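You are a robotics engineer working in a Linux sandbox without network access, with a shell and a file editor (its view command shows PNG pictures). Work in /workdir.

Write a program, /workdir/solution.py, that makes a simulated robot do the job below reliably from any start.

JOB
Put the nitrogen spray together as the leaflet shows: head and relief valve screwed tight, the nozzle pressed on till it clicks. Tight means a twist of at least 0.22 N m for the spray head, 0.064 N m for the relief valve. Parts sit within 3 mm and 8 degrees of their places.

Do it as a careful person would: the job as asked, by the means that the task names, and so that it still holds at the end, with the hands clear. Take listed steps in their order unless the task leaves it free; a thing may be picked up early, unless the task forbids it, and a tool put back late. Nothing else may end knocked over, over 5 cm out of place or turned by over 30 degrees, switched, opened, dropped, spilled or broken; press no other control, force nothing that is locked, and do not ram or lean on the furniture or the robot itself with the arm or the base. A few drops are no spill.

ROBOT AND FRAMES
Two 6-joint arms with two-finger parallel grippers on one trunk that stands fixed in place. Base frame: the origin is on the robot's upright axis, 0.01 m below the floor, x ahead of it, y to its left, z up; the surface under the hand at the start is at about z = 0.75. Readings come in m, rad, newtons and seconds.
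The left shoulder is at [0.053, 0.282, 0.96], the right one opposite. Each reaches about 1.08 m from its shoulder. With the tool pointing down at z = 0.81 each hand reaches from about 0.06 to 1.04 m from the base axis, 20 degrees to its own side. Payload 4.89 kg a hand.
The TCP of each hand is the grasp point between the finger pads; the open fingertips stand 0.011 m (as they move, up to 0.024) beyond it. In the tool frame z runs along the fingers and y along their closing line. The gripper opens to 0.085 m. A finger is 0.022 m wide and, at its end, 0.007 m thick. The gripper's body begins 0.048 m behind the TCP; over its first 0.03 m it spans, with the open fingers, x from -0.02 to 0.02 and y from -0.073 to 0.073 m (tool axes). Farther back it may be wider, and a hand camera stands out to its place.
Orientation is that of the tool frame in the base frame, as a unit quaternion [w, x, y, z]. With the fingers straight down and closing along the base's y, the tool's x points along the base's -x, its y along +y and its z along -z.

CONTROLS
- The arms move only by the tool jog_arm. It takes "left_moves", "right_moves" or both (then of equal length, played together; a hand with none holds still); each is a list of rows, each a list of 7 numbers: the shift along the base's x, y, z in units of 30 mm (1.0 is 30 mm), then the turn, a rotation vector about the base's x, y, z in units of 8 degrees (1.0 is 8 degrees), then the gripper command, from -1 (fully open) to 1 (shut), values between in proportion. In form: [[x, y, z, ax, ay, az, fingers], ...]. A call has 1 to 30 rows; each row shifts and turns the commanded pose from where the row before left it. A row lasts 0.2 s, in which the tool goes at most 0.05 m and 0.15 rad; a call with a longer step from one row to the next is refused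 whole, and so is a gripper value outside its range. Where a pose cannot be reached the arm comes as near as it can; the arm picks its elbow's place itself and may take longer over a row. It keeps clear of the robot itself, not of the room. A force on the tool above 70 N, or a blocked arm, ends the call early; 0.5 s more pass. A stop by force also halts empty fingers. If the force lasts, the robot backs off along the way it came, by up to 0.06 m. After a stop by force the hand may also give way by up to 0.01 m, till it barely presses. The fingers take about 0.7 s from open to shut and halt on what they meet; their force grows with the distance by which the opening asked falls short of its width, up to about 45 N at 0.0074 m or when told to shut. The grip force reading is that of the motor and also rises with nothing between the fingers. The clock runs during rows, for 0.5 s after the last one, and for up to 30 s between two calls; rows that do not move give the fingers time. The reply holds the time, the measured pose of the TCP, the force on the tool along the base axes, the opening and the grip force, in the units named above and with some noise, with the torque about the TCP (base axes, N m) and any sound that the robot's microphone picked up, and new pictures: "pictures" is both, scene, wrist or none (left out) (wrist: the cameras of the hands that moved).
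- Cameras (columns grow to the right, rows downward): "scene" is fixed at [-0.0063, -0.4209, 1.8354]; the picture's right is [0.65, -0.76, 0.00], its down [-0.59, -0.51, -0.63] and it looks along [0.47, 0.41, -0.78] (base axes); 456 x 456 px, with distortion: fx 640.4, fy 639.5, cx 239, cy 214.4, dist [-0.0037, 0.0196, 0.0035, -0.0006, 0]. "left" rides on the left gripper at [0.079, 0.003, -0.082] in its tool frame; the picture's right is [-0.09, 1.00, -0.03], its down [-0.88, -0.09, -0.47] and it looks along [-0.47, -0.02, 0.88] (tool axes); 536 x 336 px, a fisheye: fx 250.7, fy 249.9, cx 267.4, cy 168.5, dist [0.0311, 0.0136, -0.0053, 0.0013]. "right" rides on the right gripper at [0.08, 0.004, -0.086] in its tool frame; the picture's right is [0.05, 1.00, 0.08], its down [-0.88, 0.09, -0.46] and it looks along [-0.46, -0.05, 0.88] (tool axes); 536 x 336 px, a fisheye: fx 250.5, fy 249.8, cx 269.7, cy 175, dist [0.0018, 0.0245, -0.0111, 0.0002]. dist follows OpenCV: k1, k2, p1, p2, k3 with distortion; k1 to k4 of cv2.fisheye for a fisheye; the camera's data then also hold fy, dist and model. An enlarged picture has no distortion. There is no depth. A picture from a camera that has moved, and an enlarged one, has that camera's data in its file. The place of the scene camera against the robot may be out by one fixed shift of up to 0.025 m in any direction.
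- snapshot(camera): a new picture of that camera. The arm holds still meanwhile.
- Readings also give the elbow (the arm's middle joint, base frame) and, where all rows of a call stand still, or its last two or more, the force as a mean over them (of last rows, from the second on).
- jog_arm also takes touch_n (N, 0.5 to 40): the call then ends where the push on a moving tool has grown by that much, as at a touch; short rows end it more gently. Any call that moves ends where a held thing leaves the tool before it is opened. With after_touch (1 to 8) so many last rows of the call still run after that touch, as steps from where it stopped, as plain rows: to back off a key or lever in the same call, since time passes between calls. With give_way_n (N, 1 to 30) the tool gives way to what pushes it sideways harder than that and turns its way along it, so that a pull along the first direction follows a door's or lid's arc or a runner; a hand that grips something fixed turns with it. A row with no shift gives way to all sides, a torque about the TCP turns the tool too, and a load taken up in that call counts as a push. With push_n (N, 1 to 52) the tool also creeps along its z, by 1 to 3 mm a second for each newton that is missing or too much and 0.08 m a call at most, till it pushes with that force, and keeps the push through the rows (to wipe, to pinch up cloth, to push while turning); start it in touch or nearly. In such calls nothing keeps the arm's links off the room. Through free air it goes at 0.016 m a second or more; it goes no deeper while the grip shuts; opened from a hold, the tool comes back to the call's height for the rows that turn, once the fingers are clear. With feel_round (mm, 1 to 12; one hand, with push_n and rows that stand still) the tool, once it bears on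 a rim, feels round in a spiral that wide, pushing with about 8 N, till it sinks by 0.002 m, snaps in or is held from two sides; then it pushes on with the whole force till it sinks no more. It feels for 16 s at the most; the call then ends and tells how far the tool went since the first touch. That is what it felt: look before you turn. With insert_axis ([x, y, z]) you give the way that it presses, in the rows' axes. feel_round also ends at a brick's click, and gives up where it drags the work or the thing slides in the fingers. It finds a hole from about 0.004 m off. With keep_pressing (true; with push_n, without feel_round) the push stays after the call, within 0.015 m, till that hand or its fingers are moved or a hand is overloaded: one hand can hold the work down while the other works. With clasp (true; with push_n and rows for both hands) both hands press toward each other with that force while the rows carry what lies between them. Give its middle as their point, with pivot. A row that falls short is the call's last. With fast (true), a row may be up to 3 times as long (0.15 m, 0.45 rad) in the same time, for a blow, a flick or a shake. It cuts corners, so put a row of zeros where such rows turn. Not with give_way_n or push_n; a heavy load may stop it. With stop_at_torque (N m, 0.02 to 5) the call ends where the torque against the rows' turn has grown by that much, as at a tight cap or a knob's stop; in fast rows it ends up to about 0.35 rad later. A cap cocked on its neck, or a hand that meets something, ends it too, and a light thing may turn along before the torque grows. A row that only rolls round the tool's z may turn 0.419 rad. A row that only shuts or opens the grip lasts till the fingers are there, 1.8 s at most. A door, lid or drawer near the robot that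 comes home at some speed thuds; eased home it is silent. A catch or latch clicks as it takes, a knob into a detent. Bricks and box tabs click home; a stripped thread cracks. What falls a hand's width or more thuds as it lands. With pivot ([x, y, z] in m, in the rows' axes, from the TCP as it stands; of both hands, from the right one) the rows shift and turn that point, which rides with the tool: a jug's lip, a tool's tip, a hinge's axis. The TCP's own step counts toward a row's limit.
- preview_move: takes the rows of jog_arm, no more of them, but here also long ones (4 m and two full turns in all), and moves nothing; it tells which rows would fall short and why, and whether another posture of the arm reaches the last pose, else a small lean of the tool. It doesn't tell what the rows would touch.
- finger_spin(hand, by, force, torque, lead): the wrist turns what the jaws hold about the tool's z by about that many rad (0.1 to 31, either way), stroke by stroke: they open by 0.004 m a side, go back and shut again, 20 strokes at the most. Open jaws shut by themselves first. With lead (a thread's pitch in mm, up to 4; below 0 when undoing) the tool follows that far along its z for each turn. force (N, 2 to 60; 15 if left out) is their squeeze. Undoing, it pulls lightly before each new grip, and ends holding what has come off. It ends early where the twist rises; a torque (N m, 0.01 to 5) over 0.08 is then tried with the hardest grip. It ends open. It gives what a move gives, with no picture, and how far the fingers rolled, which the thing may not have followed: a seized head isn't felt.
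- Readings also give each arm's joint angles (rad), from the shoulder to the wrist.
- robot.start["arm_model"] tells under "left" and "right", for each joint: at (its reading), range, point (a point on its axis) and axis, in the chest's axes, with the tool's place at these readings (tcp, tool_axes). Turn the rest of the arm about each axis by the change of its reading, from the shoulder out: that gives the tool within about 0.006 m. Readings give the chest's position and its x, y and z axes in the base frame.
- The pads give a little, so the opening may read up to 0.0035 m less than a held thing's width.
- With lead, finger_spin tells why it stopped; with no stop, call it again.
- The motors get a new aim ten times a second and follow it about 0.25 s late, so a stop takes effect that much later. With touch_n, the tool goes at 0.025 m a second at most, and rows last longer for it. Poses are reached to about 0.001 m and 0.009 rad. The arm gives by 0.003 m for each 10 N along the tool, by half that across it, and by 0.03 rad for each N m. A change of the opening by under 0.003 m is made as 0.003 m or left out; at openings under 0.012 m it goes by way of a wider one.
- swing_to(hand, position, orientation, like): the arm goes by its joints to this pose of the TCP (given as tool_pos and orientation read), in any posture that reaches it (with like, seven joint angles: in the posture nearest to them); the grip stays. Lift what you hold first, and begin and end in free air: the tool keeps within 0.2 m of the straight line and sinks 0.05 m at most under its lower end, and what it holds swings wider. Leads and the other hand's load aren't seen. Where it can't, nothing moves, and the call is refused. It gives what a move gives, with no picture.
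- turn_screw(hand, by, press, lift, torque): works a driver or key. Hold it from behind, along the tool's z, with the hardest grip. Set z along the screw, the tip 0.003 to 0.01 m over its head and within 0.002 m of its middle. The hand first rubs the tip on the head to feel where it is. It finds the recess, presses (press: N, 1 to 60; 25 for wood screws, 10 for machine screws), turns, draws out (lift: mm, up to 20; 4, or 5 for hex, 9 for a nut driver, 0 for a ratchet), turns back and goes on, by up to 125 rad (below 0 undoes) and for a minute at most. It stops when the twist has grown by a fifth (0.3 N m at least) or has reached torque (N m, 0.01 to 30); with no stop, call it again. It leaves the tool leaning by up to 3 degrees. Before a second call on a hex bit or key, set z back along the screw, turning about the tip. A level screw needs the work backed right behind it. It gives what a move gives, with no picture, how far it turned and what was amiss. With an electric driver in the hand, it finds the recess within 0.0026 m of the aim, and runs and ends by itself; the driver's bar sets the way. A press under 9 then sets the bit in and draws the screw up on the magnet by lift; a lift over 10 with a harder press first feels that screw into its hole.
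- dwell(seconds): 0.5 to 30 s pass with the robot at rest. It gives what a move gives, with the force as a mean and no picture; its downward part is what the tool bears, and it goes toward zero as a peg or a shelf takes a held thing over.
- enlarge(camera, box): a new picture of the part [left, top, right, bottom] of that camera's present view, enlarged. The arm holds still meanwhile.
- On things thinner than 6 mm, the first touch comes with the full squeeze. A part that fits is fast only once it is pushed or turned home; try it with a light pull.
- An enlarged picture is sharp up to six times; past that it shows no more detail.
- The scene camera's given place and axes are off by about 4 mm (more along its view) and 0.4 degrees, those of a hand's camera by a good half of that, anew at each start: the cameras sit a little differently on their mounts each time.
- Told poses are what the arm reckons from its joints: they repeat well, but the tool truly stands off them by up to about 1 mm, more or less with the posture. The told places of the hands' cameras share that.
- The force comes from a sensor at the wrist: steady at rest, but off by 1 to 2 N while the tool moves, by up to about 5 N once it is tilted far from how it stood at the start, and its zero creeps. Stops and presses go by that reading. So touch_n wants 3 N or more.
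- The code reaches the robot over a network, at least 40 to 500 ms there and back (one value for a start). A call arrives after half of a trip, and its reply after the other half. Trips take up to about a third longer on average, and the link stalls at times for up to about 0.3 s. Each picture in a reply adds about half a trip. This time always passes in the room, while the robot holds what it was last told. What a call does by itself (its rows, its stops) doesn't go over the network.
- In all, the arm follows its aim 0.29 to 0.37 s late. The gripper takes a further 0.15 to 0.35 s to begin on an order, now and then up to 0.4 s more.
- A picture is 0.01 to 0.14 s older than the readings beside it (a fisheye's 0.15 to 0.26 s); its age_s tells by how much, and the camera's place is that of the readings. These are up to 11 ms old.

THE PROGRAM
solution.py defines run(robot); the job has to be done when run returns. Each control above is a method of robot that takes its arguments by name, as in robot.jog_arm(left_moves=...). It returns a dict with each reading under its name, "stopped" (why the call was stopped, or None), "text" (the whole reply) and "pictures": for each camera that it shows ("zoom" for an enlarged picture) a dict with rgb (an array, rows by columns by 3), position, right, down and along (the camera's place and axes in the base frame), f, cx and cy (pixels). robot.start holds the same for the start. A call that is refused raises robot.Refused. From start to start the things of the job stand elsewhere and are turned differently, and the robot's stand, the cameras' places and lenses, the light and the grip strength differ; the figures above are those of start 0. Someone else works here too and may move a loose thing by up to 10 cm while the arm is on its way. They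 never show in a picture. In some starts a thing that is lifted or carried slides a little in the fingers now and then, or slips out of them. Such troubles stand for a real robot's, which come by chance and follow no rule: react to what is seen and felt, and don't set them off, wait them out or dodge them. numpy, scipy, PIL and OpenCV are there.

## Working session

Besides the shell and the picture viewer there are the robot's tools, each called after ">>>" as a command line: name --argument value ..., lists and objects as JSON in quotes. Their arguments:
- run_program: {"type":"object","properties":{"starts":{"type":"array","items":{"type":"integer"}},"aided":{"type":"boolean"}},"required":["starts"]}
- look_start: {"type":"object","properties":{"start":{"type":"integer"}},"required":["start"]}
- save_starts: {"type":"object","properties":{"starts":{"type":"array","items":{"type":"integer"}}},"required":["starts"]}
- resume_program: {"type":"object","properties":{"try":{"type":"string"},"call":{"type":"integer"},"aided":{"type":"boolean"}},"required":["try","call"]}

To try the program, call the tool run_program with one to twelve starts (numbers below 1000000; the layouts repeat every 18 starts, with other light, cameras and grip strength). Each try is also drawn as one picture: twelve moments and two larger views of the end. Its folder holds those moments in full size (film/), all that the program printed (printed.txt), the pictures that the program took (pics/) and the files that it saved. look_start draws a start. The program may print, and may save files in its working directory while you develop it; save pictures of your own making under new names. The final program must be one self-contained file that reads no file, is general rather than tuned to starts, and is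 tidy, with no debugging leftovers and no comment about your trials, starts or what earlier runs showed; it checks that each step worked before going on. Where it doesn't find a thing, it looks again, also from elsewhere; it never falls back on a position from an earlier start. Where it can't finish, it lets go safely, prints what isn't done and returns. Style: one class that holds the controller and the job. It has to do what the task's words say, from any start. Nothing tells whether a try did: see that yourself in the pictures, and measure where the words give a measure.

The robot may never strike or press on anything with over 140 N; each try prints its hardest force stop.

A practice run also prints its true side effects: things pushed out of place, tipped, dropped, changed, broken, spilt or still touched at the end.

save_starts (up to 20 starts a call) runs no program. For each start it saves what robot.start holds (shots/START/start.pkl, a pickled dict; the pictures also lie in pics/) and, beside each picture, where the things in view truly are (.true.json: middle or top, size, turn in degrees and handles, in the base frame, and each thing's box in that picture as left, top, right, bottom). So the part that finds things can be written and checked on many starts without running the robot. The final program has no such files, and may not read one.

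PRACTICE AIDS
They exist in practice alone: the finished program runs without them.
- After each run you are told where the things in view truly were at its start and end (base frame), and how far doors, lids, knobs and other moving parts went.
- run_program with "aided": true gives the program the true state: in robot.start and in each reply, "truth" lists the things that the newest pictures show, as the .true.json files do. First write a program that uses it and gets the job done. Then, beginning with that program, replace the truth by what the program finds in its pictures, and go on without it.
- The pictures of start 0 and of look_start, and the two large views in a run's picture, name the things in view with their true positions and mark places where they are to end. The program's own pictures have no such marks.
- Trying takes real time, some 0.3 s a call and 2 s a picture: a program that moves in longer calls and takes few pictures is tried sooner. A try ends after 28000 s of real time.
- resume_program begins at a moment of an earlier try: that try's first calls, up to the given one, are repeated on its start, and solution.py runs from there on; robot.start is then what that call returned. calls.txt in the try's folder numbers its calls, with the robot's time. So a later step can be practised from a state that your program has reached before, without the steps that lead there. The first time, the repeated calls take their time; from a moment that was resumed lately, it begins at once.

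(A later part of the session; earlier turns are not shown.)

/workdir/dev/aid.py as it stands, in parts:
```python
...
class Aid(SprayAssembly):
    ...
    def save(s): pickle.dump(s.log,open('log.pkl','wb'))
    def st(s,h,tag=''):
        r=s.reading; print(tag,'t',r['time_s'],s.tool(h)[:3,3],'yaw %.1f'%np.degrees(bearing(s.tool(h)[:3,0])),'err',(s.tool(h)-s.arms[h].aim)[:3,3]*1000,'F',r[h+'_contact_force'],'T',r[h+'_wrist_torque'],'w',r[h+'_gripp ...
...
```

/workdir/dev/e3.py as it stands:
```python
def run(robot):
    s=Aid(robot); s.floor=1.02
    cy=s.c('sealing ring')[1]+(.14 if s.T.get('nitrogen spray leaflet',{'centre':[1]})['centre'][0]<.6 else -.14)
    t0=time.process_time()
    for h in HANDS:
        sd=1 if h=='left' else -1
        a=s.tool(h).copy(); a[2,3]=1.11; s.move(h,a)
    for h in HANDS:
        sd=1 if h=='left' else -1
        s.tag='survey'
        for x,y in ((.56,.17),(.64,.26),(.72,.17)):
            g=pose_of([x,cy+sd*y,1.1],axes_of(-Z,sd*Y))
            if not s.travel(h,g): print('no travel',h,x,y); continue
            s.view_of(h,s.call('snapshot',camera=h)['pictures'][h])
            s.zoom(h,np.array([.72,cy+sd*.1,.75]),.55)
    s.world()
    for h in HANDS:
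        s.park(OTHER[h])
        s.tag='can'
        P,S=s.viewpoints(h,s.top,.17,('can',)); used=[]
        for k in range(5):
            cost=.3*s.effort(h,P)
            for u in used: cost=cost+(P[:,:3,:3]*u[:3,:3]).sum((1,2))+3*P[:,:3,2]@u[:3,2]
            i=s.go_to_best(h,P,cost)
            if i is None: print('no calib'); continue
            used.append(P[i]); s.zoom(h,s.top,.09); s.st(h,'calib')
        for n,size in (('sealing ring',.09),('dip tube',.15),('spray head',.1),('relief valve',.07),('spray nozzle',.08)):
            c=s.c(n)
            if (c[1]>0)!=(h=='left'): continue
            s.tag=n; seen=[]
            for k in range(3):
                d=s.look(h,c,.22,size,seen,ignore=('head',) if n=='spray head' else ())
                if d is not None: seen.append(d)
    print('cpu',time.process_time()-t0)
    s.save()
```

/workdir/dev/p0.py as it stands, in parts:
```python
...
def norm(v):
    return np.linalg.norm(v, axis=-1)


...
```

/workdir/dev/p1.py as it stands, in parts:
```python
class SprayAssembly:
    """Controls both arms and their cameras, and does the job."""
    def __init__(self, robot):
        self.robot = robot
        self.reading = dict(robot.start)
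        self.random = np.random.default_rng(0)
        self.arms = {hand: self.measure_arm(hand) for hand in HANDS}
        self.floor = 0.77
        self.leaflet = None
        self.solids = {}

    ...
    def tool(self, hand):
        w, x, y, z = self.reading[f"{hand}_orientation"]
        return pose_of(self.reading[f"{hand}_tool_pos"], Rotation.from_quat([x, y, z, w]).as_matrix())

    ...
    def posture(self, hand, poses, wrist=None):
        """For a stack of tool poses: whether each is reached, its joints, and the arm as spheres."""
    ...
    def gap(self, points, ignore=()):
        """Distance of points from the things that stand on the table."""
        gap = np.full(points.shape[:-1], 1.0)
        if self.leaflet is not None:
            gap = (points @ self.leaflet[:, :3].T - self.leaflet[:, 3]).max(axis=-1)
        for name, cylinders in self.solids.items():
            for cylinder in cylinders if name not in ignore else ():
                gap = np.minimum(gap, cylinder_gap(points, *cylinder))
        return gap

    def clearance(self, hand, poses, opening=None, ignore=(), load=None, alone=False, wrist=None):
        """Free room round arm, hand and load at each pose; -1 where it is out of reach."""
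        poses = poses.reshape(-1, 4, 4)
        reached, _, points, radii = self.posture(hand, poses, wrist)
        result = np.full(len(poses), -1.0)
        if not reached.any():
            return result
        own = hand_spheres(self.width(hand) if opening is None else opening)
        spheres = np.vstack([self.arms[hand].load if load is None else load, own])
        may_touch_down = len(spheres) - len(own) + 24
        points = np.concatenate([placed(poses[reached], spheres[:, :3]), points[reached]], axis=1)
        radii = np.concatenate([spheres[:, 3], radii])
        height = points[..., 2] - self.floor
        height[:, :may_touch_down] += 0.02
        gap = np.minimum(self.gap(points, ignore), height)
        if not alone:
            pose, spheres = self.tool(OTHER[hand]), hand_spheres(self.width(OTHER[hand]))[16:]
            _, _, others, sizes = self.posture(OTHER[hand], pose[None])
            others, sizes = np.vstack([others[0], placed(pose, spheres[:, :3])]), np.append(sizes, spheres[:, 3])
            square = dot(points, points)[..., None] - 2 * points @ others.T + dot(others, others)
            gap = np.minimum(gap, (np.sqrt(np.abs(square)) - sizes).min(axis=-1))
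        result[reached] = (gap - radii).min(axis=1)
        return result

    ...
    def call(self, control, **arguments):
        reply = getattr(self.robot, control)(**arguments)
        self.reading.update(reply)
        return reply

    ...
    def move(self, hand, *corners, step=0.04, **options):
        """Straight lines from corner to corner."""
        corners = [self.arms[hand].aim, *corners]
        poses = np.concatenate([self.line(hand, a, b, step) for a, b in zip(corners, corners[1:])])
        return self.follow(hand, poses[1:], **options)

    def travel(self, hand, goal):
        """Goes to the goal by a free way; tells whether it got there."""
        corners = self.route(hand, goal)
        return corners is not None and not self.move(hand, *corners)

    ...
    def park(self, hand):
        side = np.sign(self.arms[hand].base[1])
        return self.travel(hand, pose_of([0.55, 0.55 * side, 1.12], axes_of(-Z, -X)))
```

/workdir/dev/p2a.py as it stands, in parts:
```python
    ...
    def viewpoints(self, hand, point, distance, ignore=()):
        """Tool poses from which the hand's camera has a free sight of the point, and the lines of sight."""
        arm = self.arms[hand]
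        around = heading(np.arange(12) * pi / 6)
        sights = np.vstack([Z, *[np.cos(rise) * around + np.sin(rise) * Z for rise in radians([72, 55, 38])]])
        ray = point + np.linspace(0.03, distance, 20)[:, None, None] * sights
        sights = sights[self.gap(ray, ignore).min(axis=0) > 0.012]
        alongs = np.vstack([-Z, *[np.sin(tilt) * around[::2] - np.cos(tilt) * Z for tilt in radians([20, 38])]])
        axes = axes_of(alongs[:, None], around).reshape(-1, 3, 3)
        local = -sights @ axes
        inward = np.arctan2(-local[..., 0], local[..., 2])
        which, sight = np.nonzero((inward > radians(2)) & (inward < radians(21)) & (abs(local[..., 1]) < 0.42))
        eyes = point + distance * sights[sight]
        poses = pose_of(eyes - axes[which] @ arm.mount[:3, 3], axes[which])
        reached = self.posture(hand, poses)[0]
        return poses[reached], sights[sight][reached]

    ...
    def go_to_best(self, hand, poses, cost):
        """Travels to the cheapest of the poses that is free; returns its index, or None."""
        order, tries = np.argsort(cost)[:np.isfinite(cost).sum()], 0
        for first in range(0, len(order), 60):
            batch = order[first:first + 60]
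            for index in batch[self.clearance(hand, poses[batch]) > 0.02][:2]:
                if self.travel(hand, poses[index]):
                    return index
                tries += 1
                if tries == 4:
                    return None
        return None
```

View /workdir/runs/006_start14/film.png

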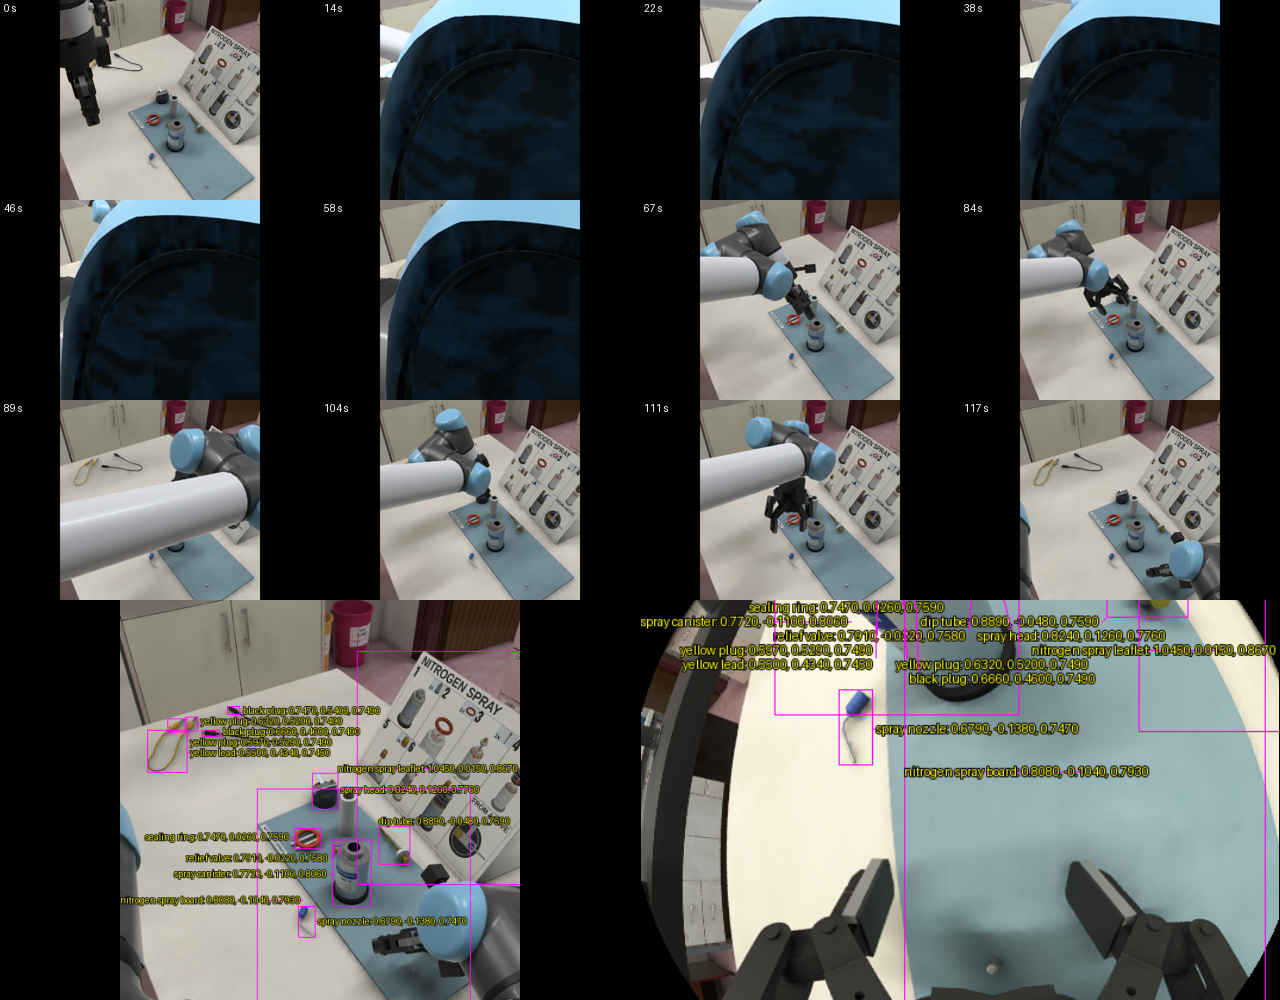

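```bash
cd /workdir; cat > /tmp/t2.py <<'E'
import pickle
np.set_printoptions(precision=3, suppress=True, linewidth=170)
d=pickle.load(open(f'shots/14/start.pkl','rb')); s=SprayAssembly(Record(start=d))
L=pickle.load(open('runs/006_start14/log.pkl','rb'))
for e in L:
    h=e['hand']; T=e['tool'][h]; print(e['tag'],h,T[:3,3],T[:3,2],T[:3,0],(e['pic']['position']-(T@s.arms[h].mount)[:3,3])*1000,e['pic']['age_s'],e['T']['relief valve']['yaw'])
E
cat dev/p0.py dev/p1.py /tmp/t2.py > /tmp/t.py; python3 /tmp/t.py
```

```text
can left [ 0.812 -0.042  0.931] [ 0.165 -0.296 -0.941] [-0.986 -0.048 -0.158] [0.021 0.03  0.037] 0.236 157.0
can left [ 0.691 -0.116  0.915] [ 0.309  0.534 -0.787] [0.83  0.253 0.498] [-0.066 -0.041  0.315] 0.225 157.0
can left [ 0.78  -0.053  0.919] [-0.306 -0.534 -0.788] [ 0.626 -0.737  0.256] [ 0.152 -0.33   0.223] 0.243 157.0
can left [ 0.791 -0.103  0.974] [ 0.621  0.003 -0.784] [-0.635  0.589 -0.5  ] [-0.224 -0.028  0.07 ] 0.223 157.0
can left [ 0.724 -0.095  0.961] [-0.313 -0.529 -0.789] [ 0.866 -0.501 -0.008] [-0.146 -0.085  0.488] 0.247 157.0
sealing ring left [0.723 0.001 0.892] [-0.173 -0.296 -0.939] [ 0.866 -0.501 -0.002] [-0.121 -0.134 -0.123] 0.238 157.0
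sealing ring left [0.735 0.14  0.852] [-0.313 -0.538 -0.783] [ 0.95  -0.172 -0.261] [ 0.037 -0.346  0.201] 0.229 157.0
sealing ring left [0.701 0.113 0.867] [-0.309 -0.528 -0.791] [ 0.198 -0.849  0.49 ] [0.273 0.038 0.245] 0.247 157.0
spray head left [0.837 0.173 0.893] [ 0.166 -0.295 -0.941] [-0.049 -0.956  0.29 ] [-0.136 -0.011 -0.13 ] 0.239 157.0
spray head left [0.711 0.174 0.854] [ 0.169 -0.295 -0.941] [-0.05  -0.956  0.29 ] [-0.068  0.091 -0.195] 0.23 157.0
spray head left [0.797 0.254 0.85 ] [ 0.307 -0.533 -0.789] [-0.194 -0.846  0.496] [0.386 0.193 0.099] 0.244 157.0
can right [ 0.803 -0.133  0.944] [ 0.171  0.296 -0.94 ] [-0.852 -0.434 -0.291] [-0.213 -0.343 -0.1  ] 0.231 157.0
can right [ 0.722 -0.119  0.938] [ 0.308 -0.53  -0.79 ] [0.951 0.173 0.255] [-0.367 -0.3   -0.007] 0.23 157.0
can right [ 0.735 -0.186  0.914] [-0.306  0.535 -0.787] [0.197 0.845 0.498] [-0.356 -0.129 -0.086] 0.225 157.0
can right [ 0.73  -0.029  0.877] [ 0.308 -0.535 -0.787] [-0.624 -0.738  0.257] [-0.039 -0.023 -0.316] 0.247 157.0
can right [ 0.764 -0.095  0.973] [-0.307  0.537 -0.786] [ 0.831 -0.251 -0.496] [-0.184  0.213  0.026] 0.234 157.0
dip tube right [ 0.866 -0.1    0.882] [-0.174  0.298 -0.938] [ 0.853 -0.431 -0.295] [-0.149  0.208  0.298] 0.238 157.0
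dip tube right [ 0.823 -0.021  0.886] [ 0.169  0.297 -0.94 ] [ 0.986 -0.047  0.162] [-0.057 -0.038 -0.372] 0.22 157.0
dip tube right [ 0.827 -0.02   0.887] [ 0.177  0.291 -0.94 ] [-0.468 -0.815 -0.341] [ 0.074  0.201 -0.277] 0.22 157.0
relief valve right [ 0.82  -0.009  0.9  ] [ 0.348  0.005 -0.937] [-0.441 -0.882 -0.168] [0.242 0.316 0.212] 0.234 157.0
relief valve right [0.787 0.045 0.886] [ 0.344  0.    -0.939] [-0.939 -0.002 -0.344] [-0.077  0.086 -0.466] 0.24 157.0
relief valve right [0.805 0.004 0.881] [ 0.17  -0.299 -0.939] [ 0.053  0.954 -0.294] [ 0.037 -0.065 -0.013] 0.248 157.0
spray nozzle right [ 0.671 -0.124  0.898] [-0.309 -0.535 -0.786] [-0.197  0.845 -0.498] [-0.382  0.06   0.252] 0.231 157.0
spray nozzle right [ 0.723 -0.208  0.867] [-0.613  0.001 -0.79 ] [-0.327  0.91   0.255] [ 0.342  0.06  -0.298] 0.246 157.0
spray nozzle right [ 0.792 -0.245  0.777] [-0.305  0.539 -0.785] [0.184 0.842 0.507] [-0.235  0.021 -0.39 ] 0.228 -124.0
```

```bash
cd /workdir; python3 - <<'E'
import re
p=open('dev/p1.py').read()
p=p.replace("""        height[:, :may_touch_down] += 0.02
""","""        height[:, :may_touch_down] += 0.03 * bool(ignore)
""")
p=p.replace("self.leaflet = None","self.leaflet = np.array([[-1, 0, 0, -0.33], [0, 0, 1, 1.02]])")
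p=p.replace("""        gap = np.full(points.shape[:-1], 1.0)
        if self.leaflet is not None:
            gap = (points""","""        gap = (points""")
p=p.replace("""    def travel(self, hand, goal):""","""    def travel(self, hand, goal, **options):""").replace("not self.move(hand, *corners)","not self.move(hand, *corners, **options)")
open('dev/p1.py','w').write(p)
p=open('dev/p2a.py').read()
p=p.replace("if self.travel(hand, poses[index]):","if self.travel(hand, poses[index], rest=6):").replace("reached = self.posture(hand, poses)[0]","reached = self.posture(hand, poses)[0] & (poses[:, 2, 3] > self.floor + 0.09)")
open('dev/p2a.py','w').write(p)
p=open('dev/e3.py').read()
p=p.replace("; s.floor=1.02","").replace("s.travel(h,g)","s.travel(h,g,rest=4)").replace("; s.st(h,'calib')","").replace("    s.save()","""    s.save()
    s.park(h)
    if robot.start['time_s']==0:
        E=[]
        for k in range(5):
            E.append((s.reading['time_s'],round(norm((s.tool(h)-s.arms[h].aim)[:3,3])*1000,1).item())); s.call('dwell',seconds=.5)
        print(E)""")
open('dev/e3.py','w').write(p)
E
cat dev/p0.py dev/p1.py dev/p2a.py dev/aid.py dev/e3.py > solution.py
```

```text
(no output)
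```

>>> run_program --starts '[1,2,3,6,8,9,10,11,12,14,15,17]' --aided true

```text
start 1: the program ran to its end; ended at 158 s after 82 calls; force stops 0; side effects: none; picture: runs/007_start1/film.png
truly, at the start (base frame, m): sealing ring middle [0.61, 0.147, 0.751], turned -96.0 degrees; dip tube middle [0.711, 0.182, 0.75], turned -170.0 degrees; spray head middle [0.738, -0.026, 0.767], turned -54.0 degrees; relief valve middle [0.516, 0.036, 0.742], turned 8.0 degrees; spray nozzle middle [0.661, -0.179, 0.745], turned 153.0 degrees; spray canister middle [0.624, 0.007, 0.798], turned -87.0 degrees; blue lead middle [0.681, -0.508, 0.736]; nitrogen spray board middle [0.662, 0.009, 0.785], turned -87.0 degrees; black lead middle [0.644, 0.521, 0.736]
truly, at the end (base frame, m): sealing ring middle [0.61, 0.147, 0.751], turned -96.0 degrees; dip tube middle [0.711, 0.182, 0.75], turned -170.0 degrees; spray head middle [0.738, -0.026, 0.767], turned -54.0 degrees; relief valve middle [0.516, 0.036, 0.742], turned 8.0 degrees; spray nozzle middle [0.661, -0.179, 0.745], turned 153.0 degrees; yellow lead middle [0.563, 0.567, 0.736]; red plug middle [0.565, -0.629, 0.74], turned 164.0 degrees; black plug middle [0.63, 0.618, 0.74], turned 145.0 degrees; black lead middle [0.644, 0.521, 0.736]; red lead middle [0.466, -0.607, 0.736]; red plug middle [0.56, -0.67, 0.74], turned 125.0 degrees; blue plug middle [0.664, -0.614, 0.74], turned 44.0 degrees; blue lead middle [0.681, -0.508, 0.736]; blue plug middle [0.708, -0.612, 0.74], turned 34.0 degrees
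cpu 1.2110391820000002
[(152.0, 1.0), (153.1, 0.9), (154.3, 0.9), (155.5, 0.9), (156.6, 0.9)]

start 2: the program ran to its end; ended at 162 s after 83 calls; force stops 0; side effects: none; picture: runs/007_start2/film.png
truly, at the start (base frame, m): sealing ring middle [0.76, -0.053, 0.764], turned 87.0 degrees; dip tube middle [0.591, -0.068, 0.759], turned 57.0 degrees; spray head middle [0.632, 0.172, 0.78], turned 5.0 degrees; relief valve middle [0.783, 0.358, 0.755], turned -14.0 degrees; spray nozzle middle [0.844, 0.189, 0.751], turned -120.0 degrees; nitrogen spray leaflet middle [0.448, 0.04, 0.87], turned 87.0 degrees; spray canister middle [0.74, 0.083, 0.811], turned 92.0 degrees
truly, at the end (base frame, m): sealing ring middle [0.76, -0.053, 0.764], turned 87.0 degrees; dip tube middle [0.591, -0.068, 0.759], turned 57.0 degrees; spray head middle [0.632, 0.172, 0.78], turned 5.0 degrees; relief valve middle [0.783, 0.358, 0.755], turned -14.0 degrees; spray nozzle middle [0.844, 0.189, 0.751], turned -120.0 degrees; blue lead middle [0.588, 0.58, 0.75]; blue plug middle [0.601, 0.684, 0.753], turned 132.0 degrees; blue plug middle [0.692, 0.644, 0.753], turned 142.0 degrees; black lead middle [0.704, -0.476, 0.75]; black plug middle [0.745, -0.58, 0.753], turned 8.0 degrees; red lead middle [0.767, 0.602, 0.75]; black plug middle [0.783, -0.541, 0.753], turned 7.0 degrees; red plug middle [0.74, 0.707, 0.753], turned -35.0 degrees; yellow lead middle [0.787, -0.467, 0.75]
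cpu 1.249857241
[(156.4, 1.1), (157.6, 1.1), (158.8, 1.1), (159.9, 1.1), (161.1, 1.1)]

start 3: the program ran to its end; ended at 184 s after 82 calls; force stops 0; side effects: none; picture: runs/007_start3/film.png
truly, at the start (base frame, m): sealing ring middle [0.799, -0.15, 0.761], turned -81.0 degrees; dip tube middle [0.666, -0.051, 0.756], turned 89.0 degrees; spray head middle [0.724, 0.184, 0.778], turned -153.0 degrees; relief valve middle [0.816, 0.156, 0.759], turned 38.0 degrees; spray nozzle middle [0.812, 0.207, 0.755], turned -130.0 degrees; nitrogen spray leaflet middle [0.477, -0.071, 0.874], turned 94.0 degrees; spray canister middle [0.783, -0.005, 0.811], turned 94.0 degrees; nitrogen spray board middle [0.744, -0.007, 0.797], turned 94.0 degrees
truly, at the end (base frame, m): sealing ring middle [0.799, -0.15, 0.761], turned -81.0 degrees; dip tube middle [0.666, -0.051, 0.756], turned 89.0 degrees; spray head middle [0.724, 0.184, 0.778], turned -153.0 degrees; relief valve middle [0.816, 0.156, 0.759], turned 38.0 degrees; spray nozzle middle [0.812, 0.207, 0.755], turned -130.0 degrees; blue plug middle [0.7, 0.558, 0.749], turned 177.0 degrees; blue plug middle [0.752, 0.573, 0.749], turned -164.0 degrees; blue lead middle [0.724, 0.46, 0.745]; black plug middle [0.772, -0.571, 0.749], turned -8.0 degrees; red plug middle [0.767, 0.619, 0.749], turned -31.0 degrees; black plug middle [0.803, -0.589, 0.749], turned -169.0 degrees; red lead middle [0.796, 0.515, 0.745]
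cpu 1.218459975
[(176.8, 1.0), (178.2, 1.0), (179.8, 1.0), (181.2, 1.0), (182.7, 1.0)]

start 6: the program ran to its end; ended at 148 s after 82 calls; force stops 0; side effects: none; picture: runs/007_start6/film.png
truly, at the start (base frame, m): sealing ring middle [0.649, 0.136, 0.763], turned 104.0 degrees; dip tube middle [0.828, 0.028, 0.758], turned -30.0 degrees; spray head middle [0.768, 0.101, 0.78], turned -56.0 degrees; relief valve middle [0.706, -0.052, 0.762], turned 159.0 degrees; spray nozzle middle [0.615, -0.172, 0.75], turned -141.0 degrees; spray canister middle [0.692, 0.003, 0.81], turned -77.0 degrees; yellow lead middle [0.472, 0.469, 0.749]; black lead middle [0.624, 0.554, 0.749]; nitrogen spray board middle [0.728, 0.012, 0.797], turned -77.0 degrees; yellow plug middle [0.491, 0.574, 0.753], turned 13.0 degrees; black plug middle [0.53, 0.606, 0.753], turned -146.0 degrees; yellow plug middle [0.435, 0.589, 0.753], turned 124.0 degrees
truly, at the end (base frame, m): sealing ring middle [0.649, 0.136, 0.763], turned 104.0 degrees; dip tube middle [0.828, 0.028, 0.758], turned -30.0 degrees; spray head middle [0.768, 0.101, 0.78], turned -56.0 degrees; relief valve middle [0.706, -0.052, 0.762], turned 159.0 degrees; spray nozzle middle [0.615, -0.172, 0.75], turned -141.0 degrees; black plug middle [0.53, 0.606, 0.753], turned -146.0 degrees; yellow plug middle [0.491, 0.574, 0.753], turned 13.0 degrees; black lead middle [0.624, 0.554, 0.749]; black plug middle [0.57, 0.644, 0.753], turned -129.0 degrees; yellow plug middle [0.435, 0.589, 0.753], turned 124.0 degrees; yellow lead middle [0.472, 0.469, 0.749]; red lead middle [0.764, -0.511, 0.749]; red plug middle [0.767, -0.619, 0.753], turned 130.0 degrees
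cpu 1.2231949370000001
[(142.4, 1.1), (143.5, 1.2), (144.6, 1.2), (145.8, 1.2), (146.9, 1.2)]

start 8: the program ran to its end; ended at 149 s after 82 calls; force stops 0; side effects: none; picture: runs/007_start8/film.png
truly, at the start (base frame, m): sealing ring middle [0.774, 0.039, 0.761], turned -77.0 degrees; dip tube middle [0.64, 0.372, 0.76], turned 115.0 degrees; spray head middle [0.635, 0.303, 0.778], turned 172.0 degrees; relief valve middle [0.731, 0.303, 0.759], turned -123.0 degrees; spray nozzle middle [0.718, 0.248, 0.755], turned 172.0 degrees; nitrogen spray leaflet middle [0.473, 0.092, 0.874], turned 96.0 degrees; blue lead middle [0.592, 0.653, 0.745]; spray canister middle [0.74, 0.179, 0.811], turned 99.0 degrees; blue plug middle [0.638, 0.749, 0.749], turned -42.0 degrees; blue plug middle [0.588, 0.763, 0.749], turned -172.0 degrees
truly, at the end (base frame, m): sealing ring middle [0.774, 0.039, 0.761], turned -77.0 degrees; dip tube middle [0.64, 0.372, 0.76], turned 115.0 degrees; spray head middle [0.635, 0.303, 0.778], turned 172.0 degrees; relief valve middle [0.731, 0.303, 0.759], turned -123.0 degrees; spray nozzle middle [0.718, 0.248, 0.755], turned 172.0 degrees; blue lead middle [0.592, 0.653, 0.745]; blue plug middle [0.588, 0.763, 0.749], turned -172.0 degrees; blue plug middle [0.638, 0.749, 0.749], turned -42.0 degrees
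cpu 1.190899729
[(143.8, 0.8), (144.9, 0.7), (146.0, 0.7), (147.1, 0.7), (148.1, 0.7)]

start 9: the program ran to its end; ended at 138 s after 82 calls; force stops 0; side effects: none; picture: runs/007_start9/film.png
truly, at the start (base frame, m): sealing ring middle [0.658, 0.146, 0.758], turned -50.0 degrees; dip tube middle [0.858, -0.066, 0.753], turned -109.0 degrees; spray head middle [0.77, 0.05, 0.775], turned -16.0 degrees; relief valve middle [0.578, 0.061, 0.749], turned 93.0 degrees; spray nozzle middle [0.693, -0.162, 0.752], turned 81.0 degrees; spray canister middle [0.697, 0.014, 0.806], turned -78.0 degrees
truly, at the end (base frame, m): sealing ring middle [0.658, 0.146, 0.758], turned -50.0 degrees; dip tube middle [0.858, -0.066, 0.753], turned -109.0 degrees; spray head middle [0.77, 0.05, 0.775], turned -16.0 degrees; relief valve middle [0.578, 0.061, 0.749], turned 93.0 degrees; spray nozzle middle [0.693, -0.162, 0.752], turned 81.0 degrees; yellow plug middle [0.526, 0.569, 0.747], turned -175.0 degrees; yellow plug middle [0.516, 0.616, 0.747], turned -15.0 degrees; black plug middle [0.575, 0.622, 0.747], turned 170.0 degrees; yellow lead middle [0.516, 0.492, 0.744]; black lead middle [0.619, 0.526, 0.743]; red plug middle [0.762, -0.609, 0.747], turned 127.0 degrees; red lead middle [0.761, -0.502, 0.743]
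cpu 1.260735386
[(132.9, 1.6), (133.9, 1.4), (135.0, 1.5), (136.1, 1.5), (137.1, 1.5)]

start 10: the program ran to its end; ended at 151 s after 82 calls; force stops 0; side effects: none; picture: runs/007_start10/film.png
truly, at the start (base frame, m): sealing ring middle [0.81, -0.178, 0.766], turned 97.0 degrees; dip tube middle [0.646, -0.122, 0.762], turned 49.0 degrees; spray head middle [0.667, -0.045, 0.783], turned -161.0 degrees; relief valve middle [0.824, 0.176, 0.764], turned -22.0 degrees; spray nozzle middle [0.876, 0.018, 0.752], turned 176.0 degrees; nitrogen spray leaflet middle [0.485, -0.063, 0.874], turned 94.0 degrees; spray canister middle [0.782, -0.039, 0.814], turned 95.0 degrees
truly, at the end (base frame, m): sealing ring middle [0.81, -0.178, 0.766], turned 97.0 degrees; dip tube middle [0.646, -0.122, 0.762], turned 49.0 degrees; spray head middle [0.667, -0.045, 0.783], turned -161.0 degrees; relief valve middle [0.824, 0.176, 0.764], turned -22.0 degrees; spray nozzle middle [0.876, 0.018, 0.752], turned 176.0 degrees; blue plug middle [0.663, 0.551, 0.754], turned -158.0 degrees; blue plug middle [0.679, 0.596, 0.754], turned -150.0 degrees; blue lead middle [0.732, 0.497, 0.754]; red plug middle [0.749, 0.584, 0.755], turned -43.0 degrees; black plug middle [0.738, -0.656, 0.755], turned -6.0 degrees; black lead middle [0.762, -0.541, 0.751]; red plug middle [0.793, 0.588, 0.755], turned -46.0 degrees; red lead middle [0.781, 0.481, 0.751]
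cpu 1.182513162
[(145.8, 1.0), (146.8, 1.0), (148.0, 1.0), (149.0, 1.0), (150.1, 1.0)]

start 11: the program ran to its end; ended at 170 s after 82 calls; force stops 0; side effects: none; picture: runs/007_start11/film.png
truly, at the start (base frame, m): sealing ring middle [0.733, -0.243, 0.751], turned -102.0 degrees; dip tube middle [0.553, -0.11, 0.743], turned 155.0 degrees; spray head middle [0.638, 0.048, 0.769], turned 45.0 degrees; relief valve middle [0.839, 0.032, 0.742], turned 66.0 degrees; spray nozzle middle [0.716, 0.024, 0.745], turned 55.0 degrees; spray canister middle [0.739, -0.097, 0.801], turned 83.0 degrees; nitrogen spray leaflet middle [0.429, -0.069, 0.864], turned 88.0 degrees; nitrogen spray board middle [0.699, -0.092, 0.788], turned 83.0 degrees
truly, at the end (base frame, m): sealing ring middle [0.733, -0.243, 0.751], turned -102.0 degrees; dip tube middle [0.553, -0.11, 0.743], turned 155.0 degrees; spray head middle [0.638, 0.048, 0.769], turned 45.0 degrees; relief valve middle [0.839, 0.032, 0.742], turned 66.0 degrees; spray nozzle middle [0.716, 0.024, 0.745], turned 55.0 degrees; black lead middle [0.56, -0.646, 0.736]; black plug middle [0.67, -0.645, 0.739], turned 62.0 degrees; black plug middle [0.628, -0.737, 0.739], turned -3.0 degrees; blue lead middle [0.752, 0.466, 0.736]; blue plug middle [0.78, 0.569, 0.739], turned 160.0 degrees; yellow lead middle [0.759, -0.646, 0.736]
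cpu 1.253267217
[(163.9, 1.6), (165.2, 1.6), (166.4, 1.6), (167.7, 1.6), (169.0, 1.6)]

start 12: the program ran to its end; ended at 142 s after 82 calls; force stops 0; side effects: none; picture: runs/007_start12/film.png
truly, at the start (base frame, m): sealing ring middle [0.687, 0.194, 0.756], turned 82.0 degrees; dip tube middle [0.784, 0.05, 0.754], turned -131.0 degrees; spray head middle [0.725, -0.156, 0.772], turned -6.0 degrees; relief valve middle [0.585, 0.057, 0.749], turned 167.0 degrees; spray nozzle middle [0.536, -0.121, 0.742], turned 130.0 degrees; spray canister middle [0.671, 0.057, 0.803], turned -102.0 degrees; red lead middle [0.52, -0.44, 0.741]
truly, at the end (base frame, m): sealing ring middle [0.687, 0.194, 0.756], turned 82.0 degrees; dip tube middle [0.784, 0.05, 0.754], turned -131.0 degrees; spray head middle [0.725, -0.156, 0.772], turned -6.0 degrees; relief valve middle [0.585, 0.057, 0.749], turned 167.0 degrees; spray nozzle middle [0.536, -0.121, 0.742], turned 130.0 degrees; red plug middle [0.521, -0.548, 0.745], turned 125.0 degrees; blue plug middle [0.577, -0.611, 0.745], turned -1.0 degrees; red plug middle [0.478, -0.539, 0.745], turned 115.0 degrees; blue plug middle [0.615, -0.617, 0.745], turned -24.0 degrees; blue lead middle [0.637, -0.518, 0.741]; red lead middle [0.52, -0.44, 0.741]; yellow plug middle [0.735, 0.654, 0.745], turned -155.0 degrees
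cpu 1.213587775
[(137.1, 0.6), (138.1, 0.8), (139.2, 0.8), (140.3, 0.8), (141.4, 0.8)]

start 14: the program ran to its end; ended at 172 s after 81 calls; force stops 0; side effects: none; picture: runs/007_start14/film.png
truly, at the start (base frame, m): sealing ring middle [0.747, 0.026, 0.76], turned -97.0 degrees; dip tube middle [0.886, -0.048, 0.759], turned -4.0 degrees; spray head middle [0.824, 0.126, 0.776], turned 2.0 degrees; relief valve middle [0.791, -0.021, 0.758], turned 157.0 degrees; spray nozzle middle [0.679, -0.138, 0.747], turned -44.0 degrees; spray canister middle [0.772, -0.11, 0.806], turned -81.0 degrees; yellow lead middle [0.55, 0.434, 0.745]; black plug middle [0.666, 0.46, 0.749], turned -135.0 degrees; black lead middle [0.775, 0.427, 0.745]
truly, at the end (base frame, m): sealing ring middle [0.747, 0.026, 0.76], turned -97.0 degrees; dip tube middle [0.886, -0.048, 0.759], turned -4.0 degrees; spray head middle [0.824, 0.126, 0.776], turned 2.0 degrees; relief valve middle [0.791, -0.021, 0.758], turned 157.0 degrees; spray nozzle middle [0.679, -0.138, 0.747], turned -44.0 degrees; yellow lead middle [0.55, 0.434, 0.745]; black plug middle [0.666, 0.46, 0.749], turned -135.0 degrees; red lead middle [0.725, -0.601, 0.745]; red plug middle [0.755, -0.694, 0.749], turned -136.0 degrees
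cpu 1.206388596
[(165.6, 0.7), (166.9, 1.0), (168.1, 1.0), (169.4, 1.0), (170.7, 1.0)]

start 15: the program ran to its end; ended at 155 s after 81 calls; force stops 0; side effects: none; picture: runs/007_start15/film.png
truly, at the start (base frame, m): sealing ring middle [0.788, -0.126, 0.761], turned -98.0 degrees; dip tube middle [0.685, -0.033, 0.784], turned 70.0 degrees; spray head middle [0.675, 0.003, 0.777], turned 2.0 degrees; relief valve middle [0.819, 0.116, 0.759], turned 21.0 degrees; spray nozzle middle [0.878, -0.084, 0.748], turned 100.0 degrees; nitrogen spray leaflet middle [0.498, -0.065, 0.871], turned 95.0 degrees; black lead middle [0.725, -0.498, 0.747]; spray canister middle [0.779, 0.012, 0.808], turned 89.0 degrees; nitrogen spray board middle [0.742, 0.013, 0.795], turned 89.0 degrees; yellow lead middle [0.84, -0.528, 0.747]; black plug middle [0.741, -0.594, 0.75], turned -170.0 degrees; black plug middle [0.718, -0.608, 0.75], turned -13.0 degrees
truly, at the end (base frame, m): sealing ring middle [0.788, -0.126, 0.761], turned -98.0 degrees; dip tube middle [0.685, -0.033, 0.784], turned 70.0 degrees; spray head middle [0.675, 0.003, 0.777], turned 2.0 degrees; relief valve middle [0.819, 0.116, 0.759], turned 21.0 degrees; spray nozzle middle [0.878, -0.084, 0.748], turned 100.0 degrees; blue plug middle [0.688, 0.615, 0.75], turned 10.0 degrees; black plug middle [0.718, -0.608, 0.75], turned -13.0 degrees; black lead middle [0.725, -0.498, 0.747]; black plug middle [0.741, -0.594, 0.75], turned -170.0 degrees; blue lead middle [0.764, 0.537, 0.747]; yellow plug middle [0.796, -0.62, 0.75], turned -6.0 degrees
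cpu 1.1373943000000002
[(148.8, 1.0), (150.0, 1.0), (151.2, 1.0), (152.3, 1.0), (153.5, 1.0)]

start 17: the program ran to its end; ended at 154 s after 83 calls; force stops 0; side effects: none; picture: runs/007_start17/film.png
truly, at the start (base frame, m): sealing ring middle [0.819, -0.188, 0.755], turned -96.0 degrees; dip tube middle [0.65, -0.173, 0.746], turned -44.0 degrees; spray head middle [0.71, 0.01, 0.772], turned -8.0 degrees; relief valve middle [0.915, 0.053, 0.746], turned -83.0 degrees; spray nozzle middle [0.781, 0.021, 0.749], turned 63.0 degrees; nitrogen spray leaflet middle [0.506, -0.07, 0.869], turned 87.0 degrees; spray canister middle [0.814, -0.043, 0.803], turned 88.0 degrees; nitrogen spray board middle [0.776, -0.042, 0.79], turned 88.0 degrees
truly, at the end (base frame, m): sealing ring middle [0.819, -0.188, 0.755], turned -96.0 degrees; dip tube middle [0.65, -0.173, 0.746], turned -44.0 degrees; spray head middle [0.71, 0.01, 0.772], turned -8.0 degrees; relief valve middle [0.915, 0.053, 0.746], turned -83.0 degrees; spray nozzle middle [0.781, 0.021, 0.749], turned 63.0 degrees; black plug middle [0.675, -0.667, 0.743], turned -46.0 degrees; black lead middle [0.745, -0.586, 0.74]; black plug middle [0.731, -0.693, 0.743], turned -35.0 degrees
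cpu 1.230088716
[(148.0, 1.5), (149.1, 1.3), (150.2, 1.3), (151.3, 1.3), (152.4, 1.3)]
```

```bash
cd /workdir; ls -ld --time-style=full-iso runs/007*/log.pkl | cut -c35-
```

```text
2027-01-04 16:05:27.268846416 +0000 runs/007_start1/log.pkl
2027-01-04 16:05:32.060846618 +0000 runs/007_start10/log.pkl
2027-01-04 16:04:59.572845247 +0000 runs/007_start11/log.pkl
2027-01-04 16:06:08.588848158 +0000 runs/007_start12/log.pkl
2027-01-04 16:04:54.501751279 +0000 runs/007_start14/log.pkl
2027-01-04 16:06:14.356848402 +0000 runs/007_start15/log.pkl
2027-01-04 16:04:41.208844473 +0000 runs/007_start17/log.pkl
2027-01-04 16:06:17.204848522 +0000 runs/007_start2/log.pkl
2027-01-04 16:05:44.808847155 +0000 runs/007_start3/log.pkl
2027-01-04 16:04:44.448844610 +0000 runs/007_start6/log.pkl
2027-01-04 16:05:29.552846512 +0000 runs/007_start8/log.pkl
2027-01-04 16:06:04.816847999 +0000 runs/007_start9/log.pkl
```

```bash
cd /workdir; cat > dev/show.py <<'E'
import pickle,sys,glob,numpy as np,cv2
tag,k,size,n=sys.argv[1],eval(sys.argv[2]),int(sys.argv[3]),int(sys.argv[4])
ims=[]
for f in sorted(glob.glob(sys.argv[5] if len(sys.argv)>5 else 'runs/007*/log.pkl')):
    L=[e for e in pickle.load(open(f,'rb')) if e['tag']==tag and 'dist' not in e['pic']]
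    for i in k:
        if i<len(L):
            im=cv2.resize(L[i]['pic']['rgb'],(size,size),interpolation=cv2.INTER_AREA); cv2.putText(im,f.split('/')[1][4:]+f' {i}',(3,12),0,.45,(255,255,0)); ims.append(im)
while len(ims)%n: ims.append(ims[0]*0)
cv2.imwrite('view/'+(sys.argv[6] if len(sys.argv)>6 else 'a')+'.png',np.vstack([np.hstack(ims[i:i+n]) for i in range(0,len(ims),n)])[...,::-1])
E
python3 dev/show.py survey [2] 340 4; python3 dev/show.py "relief valve" [0,2] 230 6 'runs/007*/log.pkl' b;  python3 dev/show.py "spray head" [0,2] 230 6 'runs/007*/log.pkl' c
```

```text
(no output)
```

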